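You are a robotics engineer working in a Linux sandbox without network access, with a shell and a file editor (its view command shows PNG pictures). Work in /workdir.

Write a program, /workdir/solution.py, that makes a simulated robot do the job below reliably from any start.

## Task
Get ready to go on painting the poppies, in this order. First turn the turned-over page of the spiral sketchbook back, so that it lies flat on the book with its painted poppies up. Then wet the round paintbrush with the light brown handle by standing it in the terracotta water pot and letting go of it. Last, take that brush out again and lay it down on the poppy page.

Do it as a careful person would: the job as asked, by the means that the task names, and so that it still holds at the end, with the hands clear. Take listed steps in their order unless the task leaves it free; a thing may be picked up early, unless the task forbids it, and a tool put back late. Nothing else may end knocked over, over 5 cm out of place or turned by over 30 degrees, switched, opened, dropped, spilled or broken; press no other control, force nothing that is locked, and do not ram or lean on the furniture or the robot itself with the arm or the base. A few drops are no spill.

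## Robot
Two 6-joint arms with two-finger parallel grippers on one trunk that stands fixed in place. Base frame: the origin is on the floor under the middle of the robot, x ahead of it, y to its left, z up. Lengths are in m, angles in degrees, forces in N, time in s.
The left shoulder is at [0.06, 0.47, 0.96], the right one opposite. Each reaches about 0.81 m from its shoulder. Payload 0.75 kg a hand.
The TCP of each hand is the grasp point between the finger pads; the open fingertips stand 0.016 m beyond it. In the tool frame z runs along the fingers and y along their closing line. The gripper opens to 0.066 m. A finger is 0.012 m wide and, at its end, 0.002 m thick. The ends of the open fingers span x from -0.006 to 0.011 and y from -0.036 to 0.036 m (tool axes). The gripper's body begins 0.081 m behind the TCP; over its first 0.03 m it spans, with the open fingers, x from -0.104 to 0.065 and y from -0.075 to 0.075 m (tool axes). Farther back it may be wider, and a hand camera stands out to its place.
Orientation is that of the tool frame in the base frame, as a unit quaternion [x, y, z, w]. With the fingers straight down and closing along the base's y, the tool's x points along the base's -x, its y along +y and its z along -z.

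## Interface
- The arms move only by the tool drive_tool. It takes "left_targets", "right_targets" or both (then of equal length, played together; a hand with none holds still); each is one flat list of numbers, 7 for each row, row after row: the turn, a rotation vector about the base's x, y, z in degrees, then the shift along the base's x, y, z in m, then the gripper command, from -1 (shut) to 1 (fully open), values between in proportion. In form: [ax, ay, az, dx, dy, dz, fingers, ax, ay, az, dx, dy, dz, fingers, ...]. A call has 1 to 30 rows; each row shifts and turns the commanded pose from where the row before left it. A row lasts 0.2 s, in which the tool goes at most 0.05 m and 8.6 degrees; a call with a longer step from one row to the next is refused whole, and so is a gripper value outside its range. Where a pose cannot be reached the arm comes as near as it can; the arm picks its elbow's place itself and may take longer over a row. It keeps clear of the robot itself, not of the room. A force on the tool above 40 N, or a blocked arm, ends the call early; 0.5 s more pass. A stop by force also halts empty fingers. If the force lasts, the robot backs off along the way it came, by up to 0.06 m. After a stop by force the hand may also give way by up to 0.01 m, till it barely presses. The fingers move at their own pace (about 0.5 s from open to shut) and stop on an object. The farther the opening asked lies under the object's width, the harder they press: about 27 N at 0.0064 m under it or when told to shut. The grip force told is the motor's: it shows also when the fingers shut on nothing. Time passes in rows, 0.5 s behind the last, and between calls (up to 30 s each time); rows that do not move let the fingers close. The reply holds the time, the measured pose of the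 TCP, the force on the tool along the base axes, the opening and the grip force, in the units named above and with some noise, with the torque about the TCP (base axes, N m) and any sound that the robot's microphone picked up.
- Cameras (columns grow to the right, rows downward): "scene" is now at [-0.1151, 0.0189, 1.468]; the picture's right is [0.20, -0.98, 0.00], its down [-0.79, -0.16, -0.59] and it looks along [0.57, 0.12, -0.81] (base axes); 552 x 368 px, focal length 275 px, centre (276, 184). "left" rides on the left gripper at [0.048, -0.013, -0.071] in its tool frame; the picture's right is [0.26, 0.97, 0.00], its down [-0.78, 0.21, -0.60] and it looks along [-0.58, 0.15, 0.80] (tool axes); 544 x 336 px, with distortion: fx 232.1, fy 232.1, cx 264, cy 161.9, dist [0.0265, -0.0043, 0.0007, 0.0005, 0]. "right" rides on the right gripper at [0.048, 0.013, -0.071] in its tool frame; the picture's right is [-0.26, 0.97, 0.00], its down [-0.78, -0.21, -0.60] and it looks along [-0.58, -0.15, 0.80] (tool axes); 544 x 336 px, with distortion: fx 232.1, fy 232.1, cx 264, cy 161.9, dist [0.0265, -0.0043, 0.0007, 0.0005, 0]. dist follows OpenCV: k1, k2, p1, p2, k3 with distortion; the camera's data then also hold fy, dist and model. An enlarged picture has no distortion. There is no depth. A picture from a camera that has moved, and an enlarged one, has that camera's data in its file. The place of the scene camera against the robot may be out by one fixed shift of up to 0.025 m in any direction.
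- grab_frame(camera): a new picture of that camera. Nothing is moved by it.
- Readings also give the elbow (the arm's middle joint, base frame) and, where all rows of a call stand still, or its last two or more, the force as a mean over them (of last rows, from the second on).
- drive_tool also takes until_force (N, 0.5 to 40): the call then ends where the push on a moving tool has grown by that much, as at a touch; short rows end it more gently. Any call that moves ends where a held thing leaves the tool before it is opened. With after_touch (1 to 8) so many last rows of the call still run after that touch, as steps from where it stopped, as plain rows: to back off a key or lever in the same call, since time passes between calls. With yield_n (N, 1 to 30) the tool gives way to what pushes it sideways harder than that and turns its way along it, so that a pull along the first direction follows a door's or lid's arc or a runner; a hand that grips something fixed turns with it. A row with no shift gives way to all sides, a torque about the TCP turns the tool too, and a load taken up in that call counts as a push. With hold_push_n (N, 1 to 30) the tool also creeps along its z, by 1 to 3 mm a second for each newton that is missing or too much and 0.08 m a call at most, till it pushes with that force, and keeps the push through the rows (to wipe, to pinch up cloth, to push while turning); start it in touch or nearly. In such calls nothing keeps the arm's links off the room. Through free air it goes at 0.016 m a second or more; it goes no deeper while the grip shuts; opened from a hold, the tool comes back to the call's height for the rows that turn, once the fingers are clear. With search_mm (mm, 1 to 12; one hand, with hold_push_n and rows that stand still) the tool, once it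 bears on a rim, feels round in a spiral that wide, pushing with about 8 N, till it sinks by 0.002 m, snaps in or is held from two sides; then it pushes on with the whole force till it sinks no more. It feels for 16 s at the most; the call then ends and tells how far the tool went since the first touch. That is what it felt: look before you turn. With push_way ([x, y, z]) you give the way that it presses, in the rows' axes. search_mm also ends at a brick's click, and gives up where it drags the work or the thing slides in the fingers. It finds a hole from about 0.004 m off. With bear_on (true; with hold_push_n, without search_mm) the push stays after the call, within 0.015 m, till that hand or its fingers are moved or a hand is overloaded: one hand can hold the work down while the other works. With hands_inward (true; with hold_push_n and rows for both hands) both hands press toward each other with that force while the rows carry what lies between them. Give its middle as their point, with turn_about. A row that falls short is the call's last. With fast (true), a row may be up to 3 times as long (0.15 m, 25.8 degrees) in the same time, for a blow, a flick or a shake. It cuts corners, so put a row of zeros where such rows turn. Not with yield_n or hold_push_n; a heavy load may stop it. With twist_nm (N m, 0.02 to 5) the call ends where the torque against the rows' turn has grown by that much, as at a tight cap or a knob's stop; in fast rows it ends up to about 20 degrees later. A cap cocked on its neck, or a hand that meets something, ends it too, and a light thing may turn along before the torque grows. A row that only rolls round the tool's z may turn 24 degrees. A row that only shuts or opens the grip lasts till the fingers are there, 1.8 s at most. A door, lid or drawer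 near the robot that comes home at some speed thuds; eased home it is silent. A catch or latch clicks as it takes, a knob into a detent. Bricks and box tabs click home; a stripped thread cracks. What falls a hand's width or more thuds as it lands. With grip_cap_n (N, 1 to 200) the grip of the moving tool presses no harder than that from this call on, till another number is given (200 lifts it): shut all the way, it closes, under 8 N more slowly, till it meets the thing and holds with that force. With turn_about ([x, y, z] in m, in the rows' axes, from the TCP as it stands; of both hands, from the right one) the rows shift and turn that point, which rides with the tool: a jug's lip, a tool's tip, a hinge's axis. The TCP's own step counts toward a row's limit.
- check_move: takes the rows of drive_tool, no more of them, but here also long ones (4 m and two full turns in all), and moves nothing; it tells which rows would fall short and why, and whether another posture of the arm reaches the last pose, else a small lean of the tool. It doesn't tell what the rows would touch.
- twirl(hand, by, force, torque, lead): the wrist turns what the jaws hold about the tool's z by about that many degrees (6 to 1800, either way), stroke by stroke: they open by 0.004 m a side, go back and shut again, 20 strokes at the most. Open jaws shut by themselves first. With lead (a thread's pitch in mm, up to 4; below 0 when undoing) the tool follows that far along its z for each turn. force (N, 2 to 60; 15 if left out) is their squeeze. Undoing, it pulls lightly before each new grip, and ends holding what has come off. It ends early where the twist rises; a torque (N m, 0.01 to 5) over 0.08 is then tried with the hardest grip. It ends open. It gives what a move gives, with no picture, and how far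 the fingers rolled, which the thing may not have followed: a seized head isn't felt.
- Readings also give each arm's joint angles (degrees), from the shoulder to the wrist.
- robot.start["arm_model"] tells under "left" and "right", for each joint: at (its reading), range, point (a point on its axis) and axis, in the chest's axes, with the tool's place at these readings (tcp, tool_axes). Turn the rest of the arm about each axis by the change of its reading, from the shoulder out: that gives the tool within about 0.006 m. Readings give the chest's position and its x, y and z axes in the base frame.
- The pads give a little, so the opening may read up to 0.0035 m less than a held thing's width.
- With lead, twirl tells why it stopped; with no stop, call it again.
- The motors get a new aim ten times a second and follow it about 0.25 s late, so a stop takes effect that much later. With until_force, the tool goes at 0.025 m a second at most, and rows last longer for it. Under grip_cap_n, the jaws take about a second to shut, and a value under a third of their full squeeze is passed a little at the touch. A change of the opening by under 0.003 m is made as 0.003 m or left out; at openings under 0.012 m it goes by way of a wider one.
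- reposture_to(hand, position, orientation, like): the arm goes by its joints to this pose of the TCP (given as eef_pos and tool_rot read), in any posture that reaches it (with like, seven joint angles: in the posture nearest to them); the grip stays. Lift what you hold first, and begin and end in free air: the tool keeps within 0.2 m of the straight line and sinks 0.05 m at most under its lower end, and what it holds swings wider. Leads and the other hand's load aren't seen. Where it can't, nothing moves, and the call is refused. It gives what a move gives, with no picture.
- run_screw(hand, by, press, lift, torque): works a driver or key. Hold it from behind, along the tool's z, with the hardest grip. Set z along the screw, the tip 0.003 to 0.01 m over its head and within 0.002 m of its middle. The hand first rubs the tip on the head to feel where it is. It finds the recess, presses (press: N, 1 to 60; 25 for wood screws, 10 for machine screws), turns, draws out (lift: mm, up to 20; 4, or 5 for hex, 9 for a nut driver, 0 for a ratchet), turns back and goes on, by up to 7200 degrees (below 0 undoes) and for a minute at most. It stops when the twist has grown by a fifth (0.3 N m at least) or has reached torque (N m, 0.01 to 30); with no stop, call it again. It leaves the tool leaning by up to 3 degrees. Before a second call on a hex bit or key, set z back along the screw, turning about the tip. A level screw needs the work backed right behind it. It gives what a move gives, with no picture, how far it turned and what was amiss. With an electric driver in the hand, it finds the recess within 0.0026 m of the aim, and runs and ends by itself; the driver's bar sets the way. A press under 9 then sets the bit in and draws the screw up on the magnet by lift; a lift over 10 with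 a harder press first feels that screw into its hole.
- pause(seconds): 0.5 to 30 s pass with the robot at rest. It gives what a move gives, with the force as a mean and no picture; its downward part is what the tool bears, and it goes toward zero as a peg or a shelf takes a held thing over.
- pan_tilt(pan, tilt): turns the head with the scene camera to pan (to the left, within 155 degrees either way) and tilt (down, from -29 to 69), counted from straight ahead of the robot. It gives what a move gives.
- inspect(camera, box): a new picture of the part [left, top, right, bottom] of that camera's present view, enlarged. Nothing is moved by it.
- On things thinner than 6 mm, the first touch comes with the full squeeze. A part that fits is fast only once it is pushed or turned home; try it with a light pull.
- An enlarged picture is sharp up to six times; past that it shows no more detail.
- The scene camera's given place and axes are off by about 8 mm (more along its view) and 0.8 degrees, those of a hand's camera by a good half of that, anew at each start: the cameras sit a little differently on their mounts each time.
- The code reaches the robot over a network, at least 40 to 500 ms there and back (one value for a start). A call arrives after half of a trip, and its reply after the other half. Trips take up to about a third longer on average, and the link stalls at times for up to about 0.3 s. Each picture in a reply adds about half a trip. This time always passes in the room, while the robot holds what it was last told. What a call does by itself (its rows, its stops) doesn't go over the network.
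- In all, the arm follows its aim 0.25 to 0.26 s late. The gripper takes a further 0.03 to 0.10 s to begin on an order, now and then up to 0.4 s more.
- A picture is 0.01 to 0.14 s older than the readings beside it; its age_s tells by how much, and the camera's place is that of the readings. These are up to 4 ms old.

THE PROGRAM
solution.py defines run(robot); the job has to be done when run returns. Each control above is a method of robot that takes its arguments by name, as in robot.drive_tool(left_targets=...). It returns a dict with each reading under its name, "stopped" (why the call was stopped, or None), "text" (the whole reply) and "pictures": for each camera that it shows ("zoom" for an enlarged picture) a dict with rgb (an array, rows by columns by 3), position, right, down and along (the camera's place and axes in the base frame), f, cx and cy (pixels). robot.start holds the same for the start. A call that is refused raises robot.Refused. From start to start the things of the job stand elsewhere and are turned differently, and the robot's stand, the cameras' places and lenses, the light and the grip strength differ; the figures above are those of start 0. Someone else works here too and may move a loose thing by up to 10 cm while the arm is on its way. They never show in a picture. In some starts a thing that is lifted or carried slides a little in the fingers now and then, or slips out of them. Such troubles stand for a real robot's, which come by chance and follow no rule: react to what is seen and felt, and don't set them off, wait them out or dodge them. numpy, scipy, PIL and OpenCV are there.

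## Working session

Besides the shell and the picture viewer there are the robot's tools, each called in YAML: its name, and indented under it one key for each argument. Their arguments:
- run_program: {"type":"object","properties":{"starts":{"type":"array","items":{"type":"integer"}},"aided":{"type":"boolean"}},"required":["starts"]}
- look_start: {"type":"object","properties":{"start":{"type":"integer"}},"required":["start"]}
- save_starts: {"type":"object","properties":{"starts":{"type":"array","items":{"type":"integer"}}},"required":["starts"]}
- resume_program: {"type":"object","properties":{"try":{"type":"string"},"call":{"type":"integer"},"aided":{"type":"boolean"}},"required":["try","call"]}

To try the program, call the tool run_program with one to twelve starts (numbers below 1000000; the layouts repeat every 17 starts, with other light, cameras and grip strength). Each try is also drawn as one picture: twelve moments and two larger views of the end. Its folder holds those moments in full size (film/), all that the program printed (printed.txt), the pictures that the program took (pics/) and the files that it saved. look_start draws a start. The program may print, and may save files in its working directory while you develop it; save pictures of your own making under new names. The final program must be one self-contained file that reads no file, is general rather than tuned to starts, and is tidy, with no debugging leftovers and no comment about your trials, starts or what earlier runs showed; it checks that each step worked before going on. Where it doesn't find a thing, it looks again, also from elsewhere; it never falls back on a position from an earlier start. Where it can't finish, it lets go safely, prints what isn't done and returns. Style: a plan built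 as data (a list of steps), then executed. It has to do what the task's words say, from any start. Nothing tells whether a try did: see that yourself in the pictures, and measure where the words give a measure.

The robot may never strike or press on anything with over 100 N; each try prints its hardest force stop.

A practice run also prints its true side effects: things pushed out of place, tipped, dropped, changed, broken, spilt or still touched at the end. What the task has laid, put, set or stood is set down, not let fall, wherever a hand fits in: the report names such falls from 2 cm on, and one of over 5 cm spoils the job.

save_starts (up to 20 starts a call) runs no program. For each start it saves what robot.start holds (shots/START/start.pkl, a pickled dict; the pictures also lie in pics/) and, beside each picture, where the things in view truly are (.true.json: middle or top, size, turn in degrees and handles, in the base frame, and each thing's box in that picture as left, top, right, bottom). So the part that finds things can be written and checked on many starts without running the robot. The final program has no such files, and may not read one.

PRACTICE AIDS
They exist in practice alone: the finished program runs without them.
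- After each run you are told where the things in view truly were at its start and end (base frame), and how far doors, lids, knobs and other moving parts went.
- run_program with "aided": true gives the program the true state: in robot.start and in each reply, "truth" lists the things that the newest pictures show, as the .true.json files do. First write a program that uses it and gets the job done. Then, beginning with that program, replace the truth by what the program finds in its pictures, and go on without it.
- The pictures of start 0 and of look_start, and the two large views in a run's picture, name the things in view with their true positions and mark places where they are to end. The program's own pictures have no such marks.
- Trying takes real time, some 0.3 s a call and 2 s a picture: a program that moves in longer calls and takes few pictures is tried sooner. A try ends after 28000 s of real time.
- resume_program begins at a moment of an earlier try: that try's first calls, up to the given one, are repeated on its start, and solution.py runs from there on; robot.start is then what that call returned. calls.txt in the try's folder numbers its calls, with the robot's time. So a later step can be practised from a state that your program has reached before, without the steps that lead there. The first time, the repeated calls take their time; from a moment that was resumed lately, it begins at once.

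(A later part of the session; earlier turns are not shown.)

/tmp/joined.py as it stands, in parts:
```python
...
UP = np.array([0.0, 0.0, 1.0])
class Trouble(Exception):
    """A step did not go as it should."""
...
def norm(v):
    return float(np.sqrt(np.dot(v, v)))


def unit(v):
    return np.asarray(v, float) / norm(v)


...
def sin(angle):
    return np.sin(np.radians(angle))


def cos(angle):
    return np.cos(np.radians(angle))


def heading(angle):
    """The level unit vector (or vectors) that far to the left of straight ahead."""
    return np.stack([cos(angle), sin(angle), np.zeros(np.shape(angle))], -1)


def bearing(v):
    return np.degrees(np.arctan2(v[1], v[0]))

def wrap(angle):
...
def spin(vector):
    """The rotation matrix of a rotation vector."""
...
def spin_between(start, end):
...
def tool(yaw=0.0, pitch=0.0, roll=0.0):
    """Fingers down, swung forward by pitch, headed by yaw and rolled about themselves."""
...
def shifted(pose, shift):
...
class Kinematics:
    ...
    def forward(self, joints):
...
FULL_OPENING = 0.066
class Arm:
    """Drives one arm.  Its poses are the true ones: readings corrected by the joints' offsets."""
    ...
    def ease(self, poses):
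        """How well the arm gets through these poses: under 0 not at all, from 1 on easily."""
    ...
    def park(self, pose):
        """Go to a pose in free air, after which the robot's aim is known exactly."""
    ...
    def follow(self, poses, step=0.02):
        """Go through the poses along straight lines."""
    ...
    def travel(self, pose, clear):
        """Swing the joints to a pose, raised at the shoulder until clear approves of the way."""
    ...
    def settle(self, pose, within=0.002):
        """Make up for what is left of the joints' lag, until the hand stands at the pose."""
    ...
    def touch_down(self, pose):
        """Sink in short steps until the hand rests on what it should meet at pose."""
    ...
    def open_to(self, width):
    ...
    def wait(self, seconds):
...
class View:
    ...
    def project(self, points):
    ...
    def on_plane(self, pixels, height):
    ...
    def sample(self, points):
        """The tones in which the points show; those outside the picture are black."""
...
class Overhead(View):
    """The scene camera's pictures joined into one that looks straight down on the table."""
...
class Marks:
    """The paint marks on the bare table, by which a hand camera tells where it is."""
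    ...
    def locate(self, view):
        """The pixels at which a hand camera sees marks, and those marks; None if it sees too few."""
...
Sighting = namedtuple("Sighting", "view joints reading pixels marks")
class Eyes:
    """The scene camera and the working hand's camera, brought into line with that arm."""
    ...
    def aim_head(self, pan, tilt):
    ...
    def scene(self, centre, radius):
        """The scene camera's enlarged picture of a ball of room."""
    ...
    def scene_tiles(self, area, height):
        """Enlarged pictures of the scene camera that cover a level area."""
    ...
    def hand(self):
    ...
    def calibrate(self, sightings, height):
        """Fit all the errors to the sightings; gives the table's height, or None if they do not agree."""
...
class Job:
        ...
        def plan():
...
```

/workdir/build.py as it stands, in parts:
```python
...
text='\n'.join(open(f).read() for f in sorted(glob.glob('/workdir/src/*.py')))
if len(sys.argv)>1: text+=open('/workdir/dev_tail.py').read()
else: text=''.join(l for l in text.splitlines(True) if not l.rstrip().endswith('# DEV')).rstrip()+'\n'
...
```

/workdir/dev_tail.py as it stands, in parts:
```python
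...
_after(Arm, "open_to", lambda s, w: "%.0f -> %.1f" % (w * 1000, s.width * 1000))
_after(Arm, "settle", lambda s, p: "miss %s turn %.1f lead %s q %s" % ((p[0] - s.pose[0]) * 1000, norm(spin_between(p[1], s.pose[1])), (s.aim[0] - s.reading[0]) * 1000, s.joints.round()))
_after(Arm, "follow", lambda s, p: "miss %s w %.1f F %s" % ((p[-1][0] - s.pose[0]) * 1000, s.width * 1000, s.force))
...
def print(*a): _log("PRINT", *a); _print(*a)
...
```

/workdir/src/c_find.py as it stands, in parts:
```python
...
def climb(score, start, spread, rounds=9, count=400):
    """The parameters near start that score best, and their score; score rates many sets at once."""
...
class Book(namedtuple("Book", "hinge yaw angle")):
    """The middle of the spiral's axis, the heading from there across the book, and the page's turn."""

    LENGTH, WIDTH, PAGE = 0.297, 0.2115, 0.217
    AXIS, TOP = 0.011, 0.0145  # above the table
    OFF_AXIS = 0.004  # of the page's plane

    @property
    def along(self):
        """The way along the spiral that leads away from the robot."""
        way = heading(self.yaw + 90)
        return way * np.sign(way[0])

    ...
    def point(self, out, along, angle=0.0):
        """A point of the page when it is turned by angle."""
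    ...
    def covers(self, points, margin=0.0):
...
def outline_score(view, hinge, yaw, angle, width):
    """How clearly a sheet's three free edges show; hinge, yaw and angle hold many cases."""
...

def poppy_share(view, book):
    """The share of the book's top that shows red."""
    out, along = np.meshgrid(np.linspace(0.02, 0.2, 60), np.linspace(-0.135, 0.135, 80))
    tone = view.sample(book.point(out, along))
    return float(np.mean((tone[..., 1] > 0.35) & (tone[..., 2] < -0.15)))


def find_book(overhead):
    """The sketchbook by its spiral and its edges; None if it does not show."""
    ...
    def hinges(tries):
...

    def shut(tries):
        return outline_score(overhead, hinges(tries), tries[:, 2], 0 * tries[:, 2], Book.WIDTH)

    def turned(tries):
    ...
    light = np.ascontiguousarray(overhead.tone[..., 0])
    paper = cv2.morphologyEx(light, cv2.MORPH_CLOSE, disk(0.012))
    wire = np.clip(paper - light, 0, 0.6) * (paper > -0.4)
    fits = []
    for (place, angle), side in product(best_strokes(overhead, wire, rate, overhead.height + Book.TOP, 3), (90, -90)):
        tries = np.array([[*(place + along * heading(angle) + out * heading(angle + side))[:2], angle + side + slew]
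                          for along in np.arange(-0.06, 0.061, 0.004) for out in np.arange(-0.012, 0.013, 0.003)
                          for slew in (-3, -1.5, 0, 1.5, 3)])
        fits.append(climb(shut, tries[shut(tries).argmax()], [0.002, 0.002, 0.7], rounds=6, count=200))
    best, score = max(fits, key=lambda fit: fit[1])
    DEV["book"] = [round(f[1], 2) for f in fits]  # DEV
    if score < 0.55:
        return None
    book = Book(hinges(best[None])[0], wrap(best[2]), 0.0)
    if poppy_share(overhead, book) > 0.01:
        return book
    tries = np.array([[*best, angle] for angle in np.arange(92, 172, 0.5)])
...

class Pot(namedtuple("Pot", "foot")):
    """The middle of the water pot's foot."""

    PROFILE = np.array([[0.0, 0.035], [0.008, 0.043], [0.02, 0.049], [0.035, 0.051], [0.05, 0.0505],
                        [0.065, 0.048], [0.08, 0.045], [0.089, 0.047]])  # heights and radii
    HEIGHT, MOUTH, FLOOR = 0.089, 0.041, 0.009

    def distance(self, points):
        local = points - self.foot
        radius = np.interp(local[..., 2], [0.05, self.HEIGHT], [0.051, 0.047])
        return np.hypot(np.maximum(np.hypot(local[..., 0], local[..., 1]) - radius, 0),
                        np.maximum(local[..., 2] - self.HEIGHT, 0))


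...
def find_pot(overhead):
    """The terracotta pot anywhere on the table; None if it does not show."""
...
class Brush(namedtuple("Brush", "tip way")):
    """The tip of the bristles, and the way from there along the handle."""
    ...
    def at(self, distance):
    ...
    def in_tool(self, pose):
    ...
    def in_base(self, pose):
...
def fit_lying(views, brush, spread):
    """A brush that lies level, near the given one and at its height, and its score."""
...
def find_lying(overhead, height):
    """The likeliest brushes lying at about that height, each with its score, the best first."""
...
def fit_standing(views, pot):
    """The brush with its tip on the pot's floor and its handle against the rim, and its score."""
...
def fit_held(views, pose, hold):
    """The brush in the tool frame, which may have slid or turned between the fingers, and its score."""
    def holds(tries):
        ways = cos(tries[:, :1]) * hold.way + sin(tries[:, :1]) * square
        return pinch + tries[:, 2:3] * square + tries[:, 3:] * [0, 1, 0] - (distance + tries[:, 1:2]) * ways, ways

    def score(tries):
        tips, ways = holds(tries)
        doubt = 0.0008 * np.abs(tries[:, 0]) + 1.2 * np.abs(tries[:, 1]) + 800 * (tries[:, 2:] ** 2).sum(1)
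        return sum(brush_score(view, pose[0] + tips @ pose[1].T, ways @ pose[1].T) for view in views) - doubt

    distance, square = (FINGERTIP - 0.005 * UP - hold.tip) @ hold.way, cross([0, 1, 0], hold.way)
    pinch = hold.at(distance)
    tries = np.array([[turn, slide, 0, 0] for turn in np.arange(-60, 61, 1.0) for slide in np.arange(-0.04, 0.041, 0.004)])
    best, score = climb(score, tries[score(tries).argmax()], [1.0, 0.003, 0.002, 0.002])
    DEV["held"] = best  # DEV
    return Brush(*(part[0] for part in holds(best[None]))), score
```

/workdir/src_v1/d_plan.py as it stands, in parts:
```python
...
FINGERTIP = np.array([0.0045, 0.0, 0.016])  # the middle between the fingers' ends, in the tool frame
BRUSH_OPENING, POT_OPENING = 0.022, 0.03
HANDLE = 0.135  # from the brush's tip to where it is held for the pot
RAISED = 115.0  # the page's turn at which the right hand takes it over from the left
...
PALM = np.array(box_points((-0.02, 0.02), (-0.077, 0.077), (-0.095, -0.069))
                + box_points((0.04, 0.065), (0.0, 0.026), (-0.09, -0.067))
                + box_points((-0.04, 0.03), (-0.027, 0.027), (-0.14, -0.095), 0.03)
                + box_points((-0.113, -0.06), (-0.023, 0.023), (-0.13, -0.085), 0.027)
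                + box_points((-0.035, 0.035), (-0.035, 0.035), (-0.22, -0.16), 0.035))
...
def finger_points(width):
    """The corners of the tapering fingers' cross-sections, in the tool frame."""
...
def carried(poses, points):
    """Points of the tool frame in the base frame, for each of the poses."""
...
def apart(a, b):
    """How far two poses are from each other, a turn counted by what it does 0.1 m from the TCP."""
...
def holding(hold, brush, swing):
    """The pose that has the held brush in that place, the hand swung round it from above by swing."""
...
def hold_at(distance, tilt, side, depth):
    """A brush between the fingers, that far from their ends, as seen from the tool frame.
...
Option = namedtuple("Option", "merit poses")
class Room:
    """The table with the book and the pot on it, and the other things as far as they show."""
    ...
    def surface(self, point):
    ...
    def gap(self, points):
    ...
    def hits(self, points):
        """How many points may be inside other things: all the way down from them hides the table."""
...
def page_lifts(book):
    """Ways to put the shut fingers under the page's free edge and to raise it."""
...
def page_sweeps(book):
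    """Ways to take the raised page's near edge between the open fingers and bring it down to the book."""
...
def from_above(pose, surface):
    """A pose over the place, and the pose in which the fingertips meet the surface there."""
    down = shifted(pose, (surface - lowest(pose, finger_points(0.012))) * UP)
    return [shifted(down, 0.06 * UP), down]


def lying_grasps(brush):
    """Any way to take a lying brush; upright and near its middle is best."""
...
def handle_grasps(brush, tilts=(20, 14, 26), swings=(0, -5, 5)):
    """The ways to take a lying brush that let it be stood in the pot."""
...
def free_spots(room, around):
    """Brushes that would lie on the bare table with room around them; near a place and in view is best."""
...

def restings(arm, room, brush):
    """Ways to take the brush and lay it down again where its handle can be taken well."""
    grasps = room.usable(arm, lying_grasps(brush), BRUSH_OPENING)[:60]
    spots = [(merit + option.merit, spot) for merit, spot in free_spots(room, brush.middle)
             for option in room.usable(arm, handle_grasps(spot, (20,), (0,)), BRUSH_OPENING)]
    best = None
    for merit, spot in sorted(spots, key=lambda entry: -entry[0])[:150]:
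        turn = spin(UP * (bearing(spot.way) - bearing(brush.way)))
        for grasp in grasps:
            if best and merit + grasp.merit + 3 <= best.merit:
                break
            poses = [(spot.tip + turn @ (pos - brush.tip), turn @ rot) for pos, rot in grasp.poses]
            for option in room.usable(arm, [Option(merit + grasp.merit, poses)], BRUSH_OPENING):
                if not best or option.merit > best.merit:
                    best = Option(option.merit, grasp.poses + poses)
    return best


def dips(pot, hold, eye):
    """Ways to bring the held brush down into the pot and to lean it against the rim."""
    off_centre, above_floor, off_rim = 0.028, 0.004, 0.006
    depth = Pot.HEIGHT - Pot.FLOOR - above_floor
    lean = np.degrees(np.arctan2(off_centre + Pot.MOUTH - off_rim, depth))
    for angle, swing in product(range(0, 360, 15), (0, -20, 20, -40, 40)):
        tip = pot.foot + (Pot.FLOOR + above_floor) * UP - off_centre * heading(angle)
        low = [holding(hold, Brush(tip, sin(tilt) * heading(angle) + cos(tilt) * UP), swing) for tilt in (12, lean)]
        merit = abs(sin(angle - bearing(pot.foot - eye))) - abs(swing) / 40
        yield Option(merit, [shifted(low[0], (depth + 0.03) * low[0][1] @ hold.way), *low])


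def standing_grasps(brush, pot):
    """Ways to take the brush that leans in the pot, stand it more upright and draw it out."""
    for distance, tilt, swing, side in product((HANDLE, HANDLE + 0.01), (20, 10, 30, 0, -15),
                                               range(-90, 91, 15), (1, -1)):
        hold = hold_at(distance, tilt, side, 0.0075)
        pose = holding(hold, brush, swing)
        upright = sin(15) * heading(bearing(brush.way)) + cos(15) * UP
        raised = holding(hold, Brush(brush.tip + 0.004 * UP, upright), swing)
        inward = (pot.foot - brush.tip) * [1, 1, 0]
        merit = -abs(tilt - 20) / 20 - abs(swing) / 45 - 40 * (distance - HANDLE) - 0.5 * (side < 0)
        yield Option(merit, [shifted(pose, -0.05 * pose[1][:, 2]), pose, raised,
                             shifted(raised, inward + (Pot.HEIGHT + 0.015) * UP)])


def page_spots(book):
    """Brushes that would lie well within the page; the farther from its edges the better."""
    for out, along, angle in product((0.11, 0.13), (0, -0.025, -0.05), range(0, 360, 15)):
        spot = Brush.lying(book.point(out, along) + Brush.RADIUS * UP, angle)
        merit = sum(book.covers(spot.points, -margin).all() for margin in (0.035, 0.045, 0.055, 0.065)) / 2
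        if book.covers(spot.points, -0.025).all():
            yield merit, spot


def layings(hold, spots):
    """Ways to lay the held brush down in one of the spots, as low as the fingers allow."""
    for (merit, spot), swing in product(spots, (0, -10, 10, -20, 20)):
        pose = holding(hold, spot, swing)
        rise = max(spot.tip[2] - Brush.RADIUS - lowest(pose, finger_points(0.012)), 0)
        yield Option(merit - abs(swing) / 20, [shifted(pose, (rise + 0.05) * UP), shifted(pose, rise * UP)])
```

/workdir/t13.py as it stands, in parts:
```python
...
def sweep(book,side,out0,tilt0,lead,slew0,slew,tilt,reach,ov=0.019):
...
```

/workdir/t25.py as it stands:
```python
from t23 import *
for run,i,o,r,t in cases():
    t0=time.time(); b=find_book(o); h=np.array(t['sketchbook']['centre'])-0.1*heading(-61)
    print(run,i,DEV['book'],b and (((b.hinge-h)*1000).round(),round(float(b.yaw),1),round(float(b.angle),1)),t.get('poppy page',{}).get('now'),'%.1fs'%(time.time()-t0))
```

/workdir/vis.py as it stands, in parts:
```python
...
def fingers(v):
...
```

```bash
cd /workdir && python3 - <<'E'
s=open('src/c_find.py').read()
s=s.replace('''def poppy_share(view, book):''','''def spiral_score(view, book):
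    """How clearly the spiral's rings show: the light differs more over half their pitch than over a whole one."""
    out, along = np.meshgrid(np.linspace(-0.006, 0.012, 7), np.arange(-0.14, 0.128, 0.002))
    a, b, c = (view.sample(book.point(out, along + share * Book.PITCH))[..., 0] for share in (0, 0.5, 1))
    return float(np.mean((np.abs(a - b) + np.abs(b - c)) / 2 - np.abs(a - c)))


def poppy_share(view, book):''')
s=s.replace("    LENGTH, WIDTH, PAGE = 0.297, 0.2115, 0.217\n","    LENGTH, WIDTH, PAGE, PITCH = 0.297, 0.2115, 0.217, 0.0127\n")
old=s[s.index("        fits.append(climb(shut, tries[shut(tries).argmax()]"):s.index("class Pot(")]
new='''        best, score = climb(shut, tries[shut(tries).argmax()], [0.002, 0.002, 0.7], rounds=6, count=200)
        fits.append((score * (spiral_score(overhead, book_of([*best, 0.0])) > 0.1), [*best, 0.0]))
    score, best = max(fits)
    DEV["book"] = [round(f[0], 2) for f in fits]  # DEV
    if score < 0.55:
        return None
    if poppy_share(overhead, book_of(best)) < 0.01:
        tries = np.array([[*best[:3], angle] for angle in np.arange(92, 172, 0.5)])
        best, score = climb(turned, tries[turned(tries).argmax()], [0.001, 0.001, 0.3, 1.0], rounds=5)
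        DEV["book"] += [round(score, 2)]  # DEV
    return book_of(best)


'''
s=s.replace(old,new)
s=s.replace('''    def shut(tries):
        return outline_score(overhead, hinges''','''    def book_of(values):
        return Book(hinges(np.array([values]))[0], wrap(values[2]), values[3])

    def shut(tries):
        return outline_score(overhead, hinges''')
s=s.replace("for turn in np.arange(-60, 61, 1.0)","for turn in np.arange(-80, 81, 1.0)")
open('src/c_find.py','w').write(s)

s=open('src/d_plan.py').read()
s=s.replace("BRUSH_OPENING, POT_OPENING = 0.022, 0.03\n","NARROW, WIDE = 0.022, 0.03  # the openings for taking a lying brush, and for all else that is done with it\n")
s=s.replace("BRUSH_OPENING","NARROW").replace("POT_OPENING","WIDE")
s=s.replace("return [shifted(down, 0.06 * UP), down]","return [shifted(down, 0.085 * UP), down]")
old=s[s.index("def restings("):s.index("def dips(")]
new='''def ready_spots(arm, room, around):
    """The best of the free spots in which the brush could be taken by its handle."""
    spots = [(merit + option.merit, spot) for merit, spot in free_spots(room, around)
             for option in room.usable(arm, handle_grasps(spot, (20,), (0,)), NARROW)]
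    return sorted(spots, key=lambda entry: -entry[0])[:150]


def grasps_toward(arm, room, brush, spots):
    """Ways to take the lying brush with which it can be laid in one of the spots."""
    grasps, best = room.usable(arm, lying_grasps(brush), NARROW)[:60], -np.inf
    for (merit, spot), grasp in product(spots, grasps):
        if merit + grasp.merit + 3 > best:
            turn = spin(UP * (bearing(spot.way) - bearing(brush.way)))
            poses = [(spot.tip + turn @ (pos - brush.tip), turn @ rot) for pos, rot in grasp.poses]
            for option in room.usable(arm, [Option(merit + grasp.merit, poses)], WIDE):
                best = max(best, option.merit)
                yield Option(option.merit, grasp.poses)


'''
s=s.replace(old,new)
old=s[s.index("def standing_grasps("):s.index("def page_spots(")]
new='''def standing_grasps(brush, pot):
    """Ways to take the brush that leans in the pot, lift it off the floor and draw it out through the middle."""
    lean, out = np.degrees(np.arccos(brush.way[2])), pot.foot + (Pot.HEIGHT + 0.03) * UP
    for distance, tilt, swing, side, righting in product((HANDLE, HANDLE + 0.01), (20, 10, 30, 0, -15),
                                                         range(-90, 91, 15), (1, -1), (0, 15)):
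        hold = hold_at(distance, tilt, side, 0.0075)
        pose = holding(hold, brush, swing)
        drawn = Brush(out, sin(lean - righting) * heading(bearing(brush.way)) + cos(lean - righting) * UP)
        merit = -abs(tilt - 20) / 20 - abs(swing) / 45 - 40 * (distance - HANDLE) - 0.5 * (side < 0) - righting / 50
        yield Option(merit, [shifted(pose, -0.05 * pose[1][:, 2]), pose,
                             shifted(pose, 0.035 * unit(brush.way + UP)), holding(hold, drawn, swing)])


'''
s=s.replace(old,new)
s=s.replace("[shifted(pose, (rise + 0.05) * UP), shifted(pose, rise * UP)]","[shifted(pose, (rise + 0.07) * UP), shifted(pose, rise * UP)]")
open('src/d_plan.py','w').write(s)
E
cat > src/e_job.py <<'E'

# ---------------------------------------------------------------- the job

AREA = (0.2, 1.15), (-0.75, 0.45)  # the part of the room that is searched
REST = {"left": (np.array([0.28, 0.48, 1.12]), tool()), "right": (np.array([0.24, -0.5, 1.12]), tool())}
# The heights of the following poses count from the table.
# Where the hand waits with the brush: over the table, but out of the scene camera's way.
ASIDE = np.array([0.52, -0.45, 0.22]), tool(0, 10, 0)
# Where the hand camera sees much of the table.
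LOOKOUTS = [(np.array(place), tool(*turns)) for place, turns in (
    ([0.42, -0.42, 0.25], (0, 0, 0)), ([0.58, -0.36, 0.21], (-15, 20, 0)), ([0.55, -0.33, 0.2], (0, 15, -60)),
    ([0.62, -0.22, 0.19], (55, 35, -120)), ([0.47, -0.22, 0.19], (0, 5, 80)), ([0.48, -0.15, 0.21], (-20, 25, 0)))]


class Job:
    """What is known of the room, the steps of the job, and the looks that tell whether they worked."""

    def __init__(self, robot):
        self.left, self.arm = Arm(robot, "left"), Arm(robot, "right")
        self.eyes = Eyes(robot, self.arm)
        self.table = self.room = None
        self.brush = None  # where it was last seen, while it is not in the hand
        self.hold = None  # the brush in the tool frame, while it is in the hand
        self.placed = False  # the brush was set down where it is, and did not slip out of the hand
        self.wetted = False
        self.out_of_view = self.up_to_date = False

    # -- what holds so far

    def hands_away(self):
        return self.out_of_view

    def calibrated(self):
        return self.eyes.errors.any()

    def things_found(self):
        return self.up_to_date

    def page_raised(self):
        return self.room is not None and self.room.book.angle < RAISED + 10

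    def page_flat(self):
        return self.room is not None and self.room.book.angle == 0

    def standing(self):
        return self.brush is not None and self.brush.way[2] > 0.5

    def brush_ready(self):
        if self.wetted or self.standing():
            return True
        if self.hold:
            return bool(self.room.usable(self.arm, self.dips(), WIDE))
        return self.brush is not None and bool(self.room.usable(self.arm, handle_grasps(self.brush), NARROW))

    def brush_taken(self):
        return self.wetted or (self.hold is not None and self.brush_ready())

    def brush_wetted(self):
        return self.wetted

    def brush_taken_out(self):
        return self.brush_laid() or (self.wetted and self.hold is not None)

    def brush_laid(self):
        return (self.wetted and self.placed and self.page_flat() and not self.standing()
                and self.room.book.covers(self.brush.points, -0.005).all())

    # -- moving

    def go(self, pose, arm=None, height=0.1):
        """Travel to a pose, at least that high over the table and clear of all that is known."""
        arm = arm or self.arm
        body = np.vstack([PALM, finger_points(FULL_OPENING), *([self.hold.points] if self.hold and arm is self.arm else [])])

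        def clear(poses):
            swept = carried(poses, body)
            if swept[..., 2].min() < self.table + height:
                return False
            if self.standing() and np.linalg.norm(swept[..., None, :] - self.brush.points, axis=-1).min() < 0.025:
                return False
            return not self.room or (self.room.gap(swept) > 0.03 and not self.room.hits(swept - 0.015 * UP))

        arm.travel(pose, clear)

    def go_aside(self):
        self.go(shifted(ASIDE, self.table * UP) if self.hold else REST["right"], height=0.14)

    def best(self, options, width, what, arm=None, **settings):
        usable = self.room.usable(arm or self.arm, options, width, **settings)
        if not usable:
            raise Trouble(f"the arm finds no way to {what}")
        return usable[0].poses

    def approach(self, plan, looks, arm=None):
        """Go to where the planned poses begin, look from there, and plan anew until the plan stays."""
        arm, poses = arm or self.arm, plan()
        for _ in range(4):
            self.go(poses[0], arm)
            arm.settle(poses[0], within=0.004)
            for look in looks:
                look()
            poses = plan()
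            if apart(arm.pose, poses[0]) < 0.025:
                return poses
        raise Trouble("things do not stay where they are")

    # -- looking

    def overhead_of(self, view, centre, radius):
        return Overhead([view], [(middle - radius, middle + radius) for middle in centre[:2]], self.table)

    def overheads(self):
        """Views of the whole table: the scene camera's, then the hand camera's from here and there."""
        self.go_aside()
        yield Overhead(self.eyes.scene_tiles(AREA, self.table), AREA, self.table)
        for pose in LOOKOUTS:
            self.go(shifted(pose, self.table * UP), height=0.14)
            yield Overhead([self.eyes.hand()], AREA, self.table)

    def look_over_table(self):
        """Find the book, the pot and the brush anew, with the hand out of the way."""
        if not self.hold:
            self.arm.open_to(FULL_OPENING)
        whole = book = pot = None
        for overhead in self.overheads():
            whole, book, pot = whole or overhead, book or find_book(overhead), pot or find_pot(overhead)
            if book and pot:
                self.room = Room(whole, book, pot)
                if self.feel_brush() or self.find_brush(overhead, overhead is whole):
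                    self.up_to_date = True
                    return
        raise Trouble(f"the {'brush' if book and pot else 'pot' if book else 'sketchbook'} is not to be seen")

    def find_brush(self, overhead, from_scene):
        """Whether the brush shows, lying anywhere in the overhead view or standing in the pot."""
        lying, lying_score = find_lying(overhead, self.table + Brush.RADIUS)[0]
        view = self.eyes.scene(self.room.pot.foot + Pot.HEIGHT * UP, 0.12) if from_scene else self.eyes.hand()
        standing, standing_score = fit_standing([view], self.room.pot)
        if standing_score - 0.25 > max(lying_score - 0.35, 0):
            self.note_brush(standing)
        elif lying_score > 0.35:
            height = self.room.surface(lying.middle) + Brush.RADIUS
            lying = Brush.lying(overhead.on_plane(overhead.project(lying.middle), height), bearing(lying.way))
            self.note_brush(fit_lying([overhead], lying, 0.002)[0])
        else:
            return False
        return True

    def note_brush(self, brush):
        self.brush = brush
        self.wetted = self.wetted or (self.placed and self.standing())

    def look_at_book(self):
        """See whether the book has been moved, unless the arm hides it."""
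        middle = self.room.book.point(0.05 if self.room.book.angle else 0.11, 0)
        book = find_book(self.overhead_of(self.eyes.scene(middle, 0.28), middle, 0.4))
        if book:
            self.room.book = book._replace(angle=0.0) if self.page_flat() else book

    def look_at_pot(self):
        """See whether the pot has been moved; tells whether it shows."""
        middle = self.room.pot.foot + 0.08 * UP
        pot = (find_pot(self.overhead_of(self.eyes.scene(middle, 0.17), middle, 0.3))
               or find_pot(self.overhead_of(self.eyes.hand(), middle, 0.3)))
        self.room.pot = pot or self.room.pot
        return pot is not None

    def need_pot(self):
        if not self.look_at_pot():
            raise Trouble("the pot is not where it was")

    def look_at_brush(self):
        self.look_at_pot()
        views = [self.eyes.hand(), self.eyes.scene(self.brush.at(0.1), 0.1)]
        brush, score = fit_standing(views, self.room.pot) if self.standing() else fit_lying(views, self.brush, 0.006)
        if score < 0.3:
            raise Trouble("the brush is not where it was")
        self.note_brush(brush)

    def feel_brush(self):
        """Whether the brush is (still) between the fingers."""
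        if not 0.0008 < self.arm.width < 0.012:
            self.hold = None
        return self.hold is not None

    def need_brush(self):
        if not self.feel_brush():
            raise Trouble("the brush is not in the hand")

    def look_at_hold(self):
        self.need_brush()
        views = [self.eyes.hand(), self.eyes.scene(self.hold.in_base(self.arm.pose).middle, 0.11)]
        hold, score = fit_held(views, self.arm.pose, self.hold)
        if score > 0.3:
            self.hold = hold

    # -- handling the brush

    def pinch(self):
        """Shut the fingers on the brush, which brings it into the plane between them."""
        self.arm.open_to(0.0)
        seen = self.brush.in_tool(self.arm.pose)
        self.brush, self.hold, self.placed = None, Brush(seen.tip * [1, 0, 1], unit(seen.way * [1, 0, 1])), False
        self.need_brush()

    def let_go(self):
        self.need_brush()
        self.brush, self.hold, self.placed = self.hold.in_base(self.arm.pose), None, True
        self.arm.open_to(WIDE)

    def pick_up(self, grasps):
        """Take the lying brush with the best of the grasps that are offered for it."""
        self.arm.open_to(FULL_OPENING)
        hover, down = self.approach(lambda: self.best(grasps(self.brush), NARROW, "take the brush"), [self.look_at_brush])
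        self.arm.open_to(NARROW)
        self.arm.touch_down(down)
        self.pinch()
        self.arm.follow([hover], step=0.012)

    def draw_out(self):
        """Take the brush that stands in the pot out of it."""
        _, grasp, *out = self.approach(
            lambda: self.best(standing_grasps(self.brush, self.room.pot), WIDE, "take the brush"), [self.look_at_brush])
        self.arm.open_to(WIDE)
        self.arm.follow([grasp], step=0.012)
        self.arm.settle(grasp)
        self.pinch()
        self.arm.follow(out, step=0.01)

    def put_down(self, spots):
        """Lay the held brush down in the best of the spots that are offered."""
        hover, down = self.approach(lambda: self.best(layings(self.hold, spots()), WIDE, "lay the brush down"),
                                    [self.look_at_hold, self.look_at_book, self.look_at_pot])
        self.arm.touch_down(down)
        self.let_go()
        middle = self.brush.middle
        self.brush = Brush.lying(np.r_[middle[:2], self.room.surface(middle) + Brush.RADIUS], bearing(self.brush.way))
        self.arm.follow([hover], step=0.012)
        self.arm.open_to(FULL_OPENING)

    def dips(self):
        return dips(self.room.pot, self.hold, self.eyes.wide.pos)

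    # -- the steps

    def make_way(self):
        """Back the hands off whatever they are at, and take them out of the scene camera's view."""
        if self.room:
            if not self.feel_brush() and self.arm.width < NARROW:
                self.arm.open_to(NARROW)
            for arm in (self.arm, self.left):
                back = shifted(arm.pose, 0.09 * UP if self.hold and arm is self.arm else -0.06 * arm.pose[1][:, 2])
                if arm.pose[0][2] < self.table + 0.22 and arm.ease([back]) >= 0:
                    arm.follow([back])
            self.go_aside()
            self.go(REST["left"], self.left)
        self.left.park(REST["left"])
        self.arm.park(self.arm.kin.forward(self.arm.joints) if self.hold else REST["right"])
        self.out_of_view = True

    def survey(self):
        """Measure the table's height and the errors of the arm and the cameras."""
        for pan, tilt, self.table in ((-8, 45, 0.75), (0, 40, 0.8), (-15, 50, 0.7)):
            self.go_aside()
            self.eyes.aim_head(pan, tilt)
            overhead = Overhead(self.eyes.scene_tiles(AREA, self.table), AREA, self.table)
            book = find_book(overhead)
            if book is None:
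                continue
            beside = overhead.points - book.hinge
            marks = Marks(overhead, (np.abs(beside @ book.along) < 0.2) & (beside @ heading(book.yaw) < 0.25))
            sightings = []
            for pose in LOOKOUTS:
                self.go(shifted(pose, self.table * UP), height=0.15)
                self.arm.wait(0.5)
                view = self.eyes.hand()
                found = marks.locate(view)
                DEV["log"]("marks", found and len(found[0]))  # DEV
                if found:
                    sightings.append(Sighting(view, self.arm.joints, self.arm.reading, *found))
            height = self.eyes.calibrate(sightings, self.table) if len(sightings) >= 4 else None
            DEV["log"]("table", height, self.arm.offsets)  # DEV
            if height:
                self.table = height
                return
        raise Trouble("the cameras do not agree on the table")

    def raise_page(self):
        self.left.open_to(0.0)
        _, under, *arc = self.approach(
            lambda: self.best(page_lifts(self.room.book), 0.0, "raise the page", self.left, caution=0),
            [self.look_at_book], self.left)
        self.left.follow([under, *arc], step=0.015)
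        self.left.settle(arc[-1])

    def look_at_raised_page(self):
        before = self.room.book
        self.look_at_book()
        self.room.book = before._replace(angle=RAISED)

    def lower_page(self):
        hover, astride, *sweep, away = self.best(page_sweeps(self.room.book), FULL_OPENING, "turn the page", caution=0)
        self.go(hover)
        self.arm.settle(hover, within=0.004)
        self.arm.follow([astride])
        self.arm.follow(sweep[:-2], step=0.015)
        self.arm.follow([shifted(sweep[-1], 0.006 * UP)], step=0.01)
        self.arm.settle(sweep[-1])
        self.arm.follow([away], step=0.004)
        self.room.book = self.room.book._replace(angle=0.0)
        self.arm.follow([shifted(away, 0.05 * UP - 0.02 * self.room.book.along)])
        self.go(REST["left"], self.left)

    def ready_brush(self):
        """Lay the brush down in a place where its handle can be taken."""
        spots = ready_spots(self.arm, self.room, self.arm.pose[0] if self.hold else self.brush.middle)
        if not self.hold:
            self.pick_up(lambda brush: grasps_toward(self.arm, self.room, brush, spots))
        self.put_down(lambda: spots)

    def take_by_handle(self):
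        self.draw_out() if self.standing() else self.pick_up(handle_grasps)

    def stand_brush(self):
        over, inside, leaning = self.approach(
            lambda: self.best(self.dips(), WIDE, "put the brush in the pot"), [self.look_at_hold, self.need_pot])
        self.arm.follow([over, shifted(inside, 0.012 * UP), shifted(leaning, 0.006 * UP)], step=0.012)
        self.arm.settle(leaning)
        foot = self.room.pot.foot
        self.look_at_pot()
        if norm(self.room.pot.foot - foot) > 0.015:
            raise Trouble("the pot has moved")
        self.let_go()
        self.arm.follow([shifted(leaning, -0.05 * leaning[1][:, 2])], step=0.012)
        self.arm.open_to(FULL_OPENING)
        self.arm.wait(2.0)

    def take_out(self):
        self.draw_out() if self.standing() else self.pick_up(lying_grasps)

    def lay_on_page(self):
        self.put_down(lambda: page_spots(self.room.book))

    def give_up(self):
        """Get the hands clear, having laid the brush on the bare table if it is in the hand."""
        self.make_way()
        if self.hold:
            spots = sorted(free_spots(self.room, self.arm.pose[0]), key=lambda entry: -entry[0])[:400]
            self.put_down(lambda: spots)
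            self.go_aside()


# What is done, how its outcome is looked at, and what must hold after it.
Step = namedtuple("Step", "name act look done")

PLAN = [
    Step("move the hands out of the view", Job.make_way, None, Job.hands_away),
    Step("bring the cameras into line with the arm", Job.survey, None, Job.calibrated),
    Step("find the sketchbook, the pot and the brush", None, Job.look_over_table, Job.things_found),
    Step("raise the poppy page with the left hand", Job.raise_page, Job.look_at_raised_page, Job.page_raised),
    Step("bring the page down with the right hand", Job.lower_page, Job.look_over_table, Job.page_flat),
    Step("lay the brush ready to be taken by its handle", Job.ready_brush, Job.look_at_brush, Job.brush_ready),
    Step("take the brush by its handle", Job.take_by_handle, Job.look_at_hold, Job.brush_taken),
    Step("stand the brush in the pot and let go of it", Job.stand_brush, Job.look_at_brush, Job.brush_wetted),
    Step("take the brush out again", Job.take_out, Job.look_at_hold, Job.brush_taken_out),
    Step("lay the brush on the poppy page", Job.lay_on_page, Job.look_over_table, Job.brush_laid),
]
ATTEMPTS = 8


def run(robot):
    """Go through the plan; after trouble, look at the table anew and go on with what is not done."""
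    job = Job(robot)
    for _ in range(ATTEMPTS):
        try:
            for step in PLAN:
                if not step.done(job):
                    DEV["log"]("==", step.name)  # DEV
                    for part in filter(None, (step.act, step.look)):
                        part(job)
                    if not step.done(job):
                        raise Trouble("it did not work")
            print("Done: the page is turned back, and the wetted brush lies on it.")
            return
        except (Trouble, robot.Refused) as trouble:
            print(f"Could not {step.name}: {trouble}")
            job.out_of_view = job.up_to_date = False
    print("Not done: " + "; ".join(step.name for step in PLAN[3:] if not step.done(job)))
    try:
        job.give_up()
    except (Trouble, robot.Refused) as trouble:
        print(f"Could not get the hands clear: {trouble}")


DEV = {"log": lambda *a: None}  # DEV
E
python3 - <<'E'
s=open('/workdir/dev_tail.py').read()
s=s.replace('''"miss %s turn %.1f lead %s q %s" % ((p[0] - s.pose[0]) * 1000, norm(spin_between(p[1], s.pose[1])), (s.aim[0] - s.reading[0]) * 1000, s.joints.round())''','''"miss %s turn %.1f lead %s q %s" % ((p[0] - s.pose[0]) * 1000, norm(spin_between(p[1], s.pose[1])), s.lead, s.joints.round())''')
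open('/workdir/dev_tail.py','w').write(s)
E
python3 build.py dev && python3 t25.py | awk '{print $1,$2,$(NF-5),$(NF-4),$(NF-3),$(NF-2),$(NF-1)}' | head -40
```

```text
1643 lines
010_start0 0 -5., 0.]), -61.5, 149.3) 152.0
010_start0 1 -5., -1.]), -61.0, 150.1) 152.0
010_start0 6 -5., -1.]), -61.1, 150.0) 152.0
010_start0 7 -4., -1.]), -61.3, 0.0) -0.0
010_start0 22 -4., -1.]), -61.4, 0.0) -0.0
010_start0 23 -4., -1.]), -61.2, 0.0) -0.0
011_start7 0 5., 0.]), -62.1, 145.2) 152.0
011_start7 2 1., 0.]), -61.2, 150.9) 152.0
011_start7 7 0., 0.]), -61.3, 151.4) 152.0
011_start7 8 2., 0.]), -61.6, 0.0) -0.0
011_start7 22 2., 0.]), -61.6, 0.0) -0.0
011_start7 24 0.0, 0.0, 0.0] None -0.0
011_start10 0 10., 0.]), -61.2, 151.2) 152.0
011_start10 2 7., -0.]), -60.1, 150.4) 152.0
011_start10 7 7., -0.]), -60.2, 150.4) 152.0
011_start10 8 8., -0.]), -60.8, 0.0) -0.0
011_start10 22 8., -0.]), -60.7, 0.0) -0.0
011_start10 23 8., -0.]), -60.8, 0.0) -0.0
011_start10 30 8., -0.]), -61.0, 0.0) -0.0
011_start13 0 19., 0.]), -60.0, 147.8) 152.0
011_start13 2 3., -2.]), -60.0, 150.0) 152.0
011_start13 7 3., -2.]), -60.1, 150.0) 152.0
011_start13 8 4., -2.]), -60.7, 0.0) -0.0
011_start13 22 4., -2.]), -60.8, 0.0) -0.0
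011_start13 23 4., -2.]), -60.7, 0.0) -0.0
011_start13 30 4., -2.]), -61.1, 0.0) -0.0
011_start13 31 4., -2.]), -60.1, 0.0) -0.0
011_start13 36 4., -2.]), -60.2, 0.0) -0.0
011_start13 42 7., -2.]), -63.6, 0.0) -0.0
011_start13 49 6., -2.]), -64.2, 0.0) -0.0
011_start13 50 6., -2.]), -63.2, 0.0) -0.0
```

run_program:
  starts: [7,10,13]
  aided: true

```text
start 7: the program ran to its end; ended at 273 s after 185 calls; force stops 0; side effects: none; picture: runs/016_start7/film.png
truly, at the start (base frame, m): poppy page middle [0.387, 0.105, 0.811], turned to 152.0 degrees (shut 0.0, open 160.0); round paintbrush middle [0.552, -0.29, 0.753], turned -90.0 degrees; terracotta water pot middle [0.494, -0.381, 0.795], turned 162.0 degrees; sketchbook middle [0.484, -0.072, 0.761], turned -61.0 degrees; palette lid middle [0.416, 0.212, 0.754], turned -84.0 degrees; paint palette middle [0.417, 0.217, 0.765], turned -84.0 degrees; cordless hair dryer middle [0.486, -0.589, 0.779], turned -90.0 degrees
truly, at the end (base frame, m): poppy page middle [0.489, -0.083, 0.765], turned to -0.0 degrees (shut 0.0, open 160.0); round paintbrush middle [0.496, -0.1, 0.77], turned 120.0 degrees; terracotta water pot middle [0.494, -0.381, 0.795], turned 162.0 degrees; sketchbook middle [0.483, -0.072, 0.761], turned -61.0 degrees; dryer switch middle [0.486, -0.548, 0.795], slid to -0.0 (shut 0.0, open 0.012); pencil sketch middle [0.464, 0.491, 0.75], its own corners [[0.347, 0.63, 0.751], [0.372, 0.334, 0.75], [0.581, 0.352, 0.75], [0.556, 0.648, 0.75]], 100% lying open; cordless hair dryer middle [0.486, -0.589, 0.779], turned -90.0 degrees
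truly, parts that move: poppy page turns from 0 (shut) to 160 (open) degrees: 152 at the start, -0 to 152 on the way, -0 at the end; dryer switch slides from 0 (shut) to 12 (open) mm: -0 at the start, -0 to -0 on the way, -0 at the end; bamboo slats turns from 115 (shut) to 0 (open) degrees: 115.5 at the start, 115.5 to 115.5 on the way, 115.5 at the end; bamboo slats turns from 62 (shut) to 0 (open) degrees: 62.3 at the start, 62.3 to 62.3 on the way, 62.3 at the end; bamboo slats turns from 30 (shut) to 0 (open) degrees: 2.3 at the start, 2.3 to 2.3 on the way, 2.3 at the end; bamboo slats turns from 30 (shut) to 0 (open) degrees: 0 at the start, 0 to 0 on the way, 0 at the end; bamboo slats turns from 34 (shut) to 0 (open) degrees: 33.7 at the start, 33.7 to 33.7 on the way, 33.7 at the end; bamboo slats turns from 30 (shut) to 0 (open) degrees: -0 at the start, -0 to -0 on the way, -0 at the end
Done: the page is turned back, and the wetted brush lies on it.

start 10: the program ran to its end; ended at 329 s after 175 calls; force stops 0; side effects: none; picture: runs/016_start10/film.png
truly, at the start (base frame, m): poppy page middle [0.487, 0.155, 0.811], turned to 152.0 degrees (shut 0.0, open 160.0); round paintbrush middle [0.652, -0.24, 0.753], turned -90.0 degrees; terracotta water pot middle [0.614, -0.347, 0.795], turned -18.0 degrees; sketchbook middle [0.584, -0.022, 0.761], turned -61.0 degrees
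truly, at the end (base frame, m): poppy page middle [0.593, -0.034, 0.765], turned to -0.0 degrees (shut 0.0, open 160.0); round paintbrush middle [0.589, -0.032, 0.77], turned 150.0 degrees; terracotta water pot middle [0.614, -0.347, 0.795], turned -18.0 degrees; sketchbook middle [0.587, -0.023, 0.761], turned -61.0 degrees
truly, parts that move: poppy page turns from 0 (shut) to 160 (open) degrees: 152 at the start, -0 to 152 on the way, -0 at the end; dryer switch slides from 0 (shut) to 12 (open) mm: -0 at the start, -0 to -0 on the way, -0 at the end; bamboo slats turns from 115 (shut) to 0 (open) degrees: 115.5 at the start, 115.5 to 115.5 on the way, 115.5 at the end; bamboo slats turns from 62 (shut) to 0 (open) degrees: 62.3 at the start, 62.3 to 62.3 on the way, 62.3 at the end; bamboo slats turns from 30 (shut) to 0 (open) degrees: 2.3 at the start, 2.3 to 2.3 on the way, 2.3 at the end; bamboo slats turns from 30 (shut) to 0 (open) degrees: 0 at the start, 0 to 0 on the way, 0 at the end; bamboo slats turns from 34 (shut) to 0 (open) degrees: 33.7 at the start, 33.7 to 33.7 on the way, 33.7 at the end; bamboo slats turns from 30 (shut) to 0 (open) degrees: -0 at the start, -0 to -0 on the way, -0 at the end
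Done: the page is turned back, and the wetted brush lies on it.

start 13: the program ran to its end; ended at 300 s after 186 calls; force stops 0; side effects: none; picture: runs/016_start13/film.png
truly, at the start (base frame, m): poppy page middle [0.437, 0.155, 0.811], turned to 152.0 degrees (shut 0.0, open 160.0); round paintbrush middle [0.602, -0.24, 0.753], turned -90.0 degrees; terracotta water pot middle [0.547, -0.335, 0.795], turned -146.0 degrees; sketchbook middle [0.534, -0.022, 0.761], turned -61.0 degrees; palette lid middle [0.466, 0.262, 0.754], turned -84.0 degrees; paint palette middle [0.467, 0.267, 0.765], turned -84.0 degrees; cordless hair dryer middle [0.536, -0.539, 0.779], turned -90.0 degrees
truly, at the end (base frame, m): poppy page middle [0.539, -0.038, 0.765], turned to -0.0 degrees (shut 0.0, open 160.0); round paintbrush middle [0.536, -0.033, 0.77], turned 89.0 degrees; terracotta water pot middle [0.547, -0.335, 0.795], turned -146.0 degrees; sketchbook middle [0.533, -0.028, 0.761], turned -60.0 degrees; dryer switch middle [0.536, -0.498, 0.795], slid to -0.0 (shut 0.0, open 0.012)
truly, parts that move: poppy page turns from 0 (shut) to 160 (open) degrees: 152 at the start, -0 to 152 on the way, -0 at the end; dryer switch slides from 0 (shut) to 12 (open) mm: -0 at the start, -0 to -0 on the way, -0 at the end; bamboo slats turns from 115 (shut) to 0 (open) degrees: 115.5 at the start, 115.5 to 115.5 on the way, 115.5 at the end; bamboo slats turns from 62 (shut) to 0 (open) degrees: 62.3 at the start, 62.3 to 62.3 on the way, 62.3 at the end; bamboo slats turns from 30 (shut) to 0 (open) degrees: 2.3 at the start, 2.3 to 2.3 on the way, 2.3 at the end; bamboo slats turns from 30 (shut) to 0 (open) degrees: 0 at the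 start, 0 to 0 on the way, 0 at the end; bamboo slats turns from 34 (shut) to 0 (open) degrees: 33.7 at the start, 33.7 to 33.7 on the way, 33.7 at the end; bamboo slats turns from 30 (shut) to 0 (open) degrees: -0 at the start, -0 to -0 on the way, -0 at the end
Done: the page is turned back, and the wetted brush lies on it.
```

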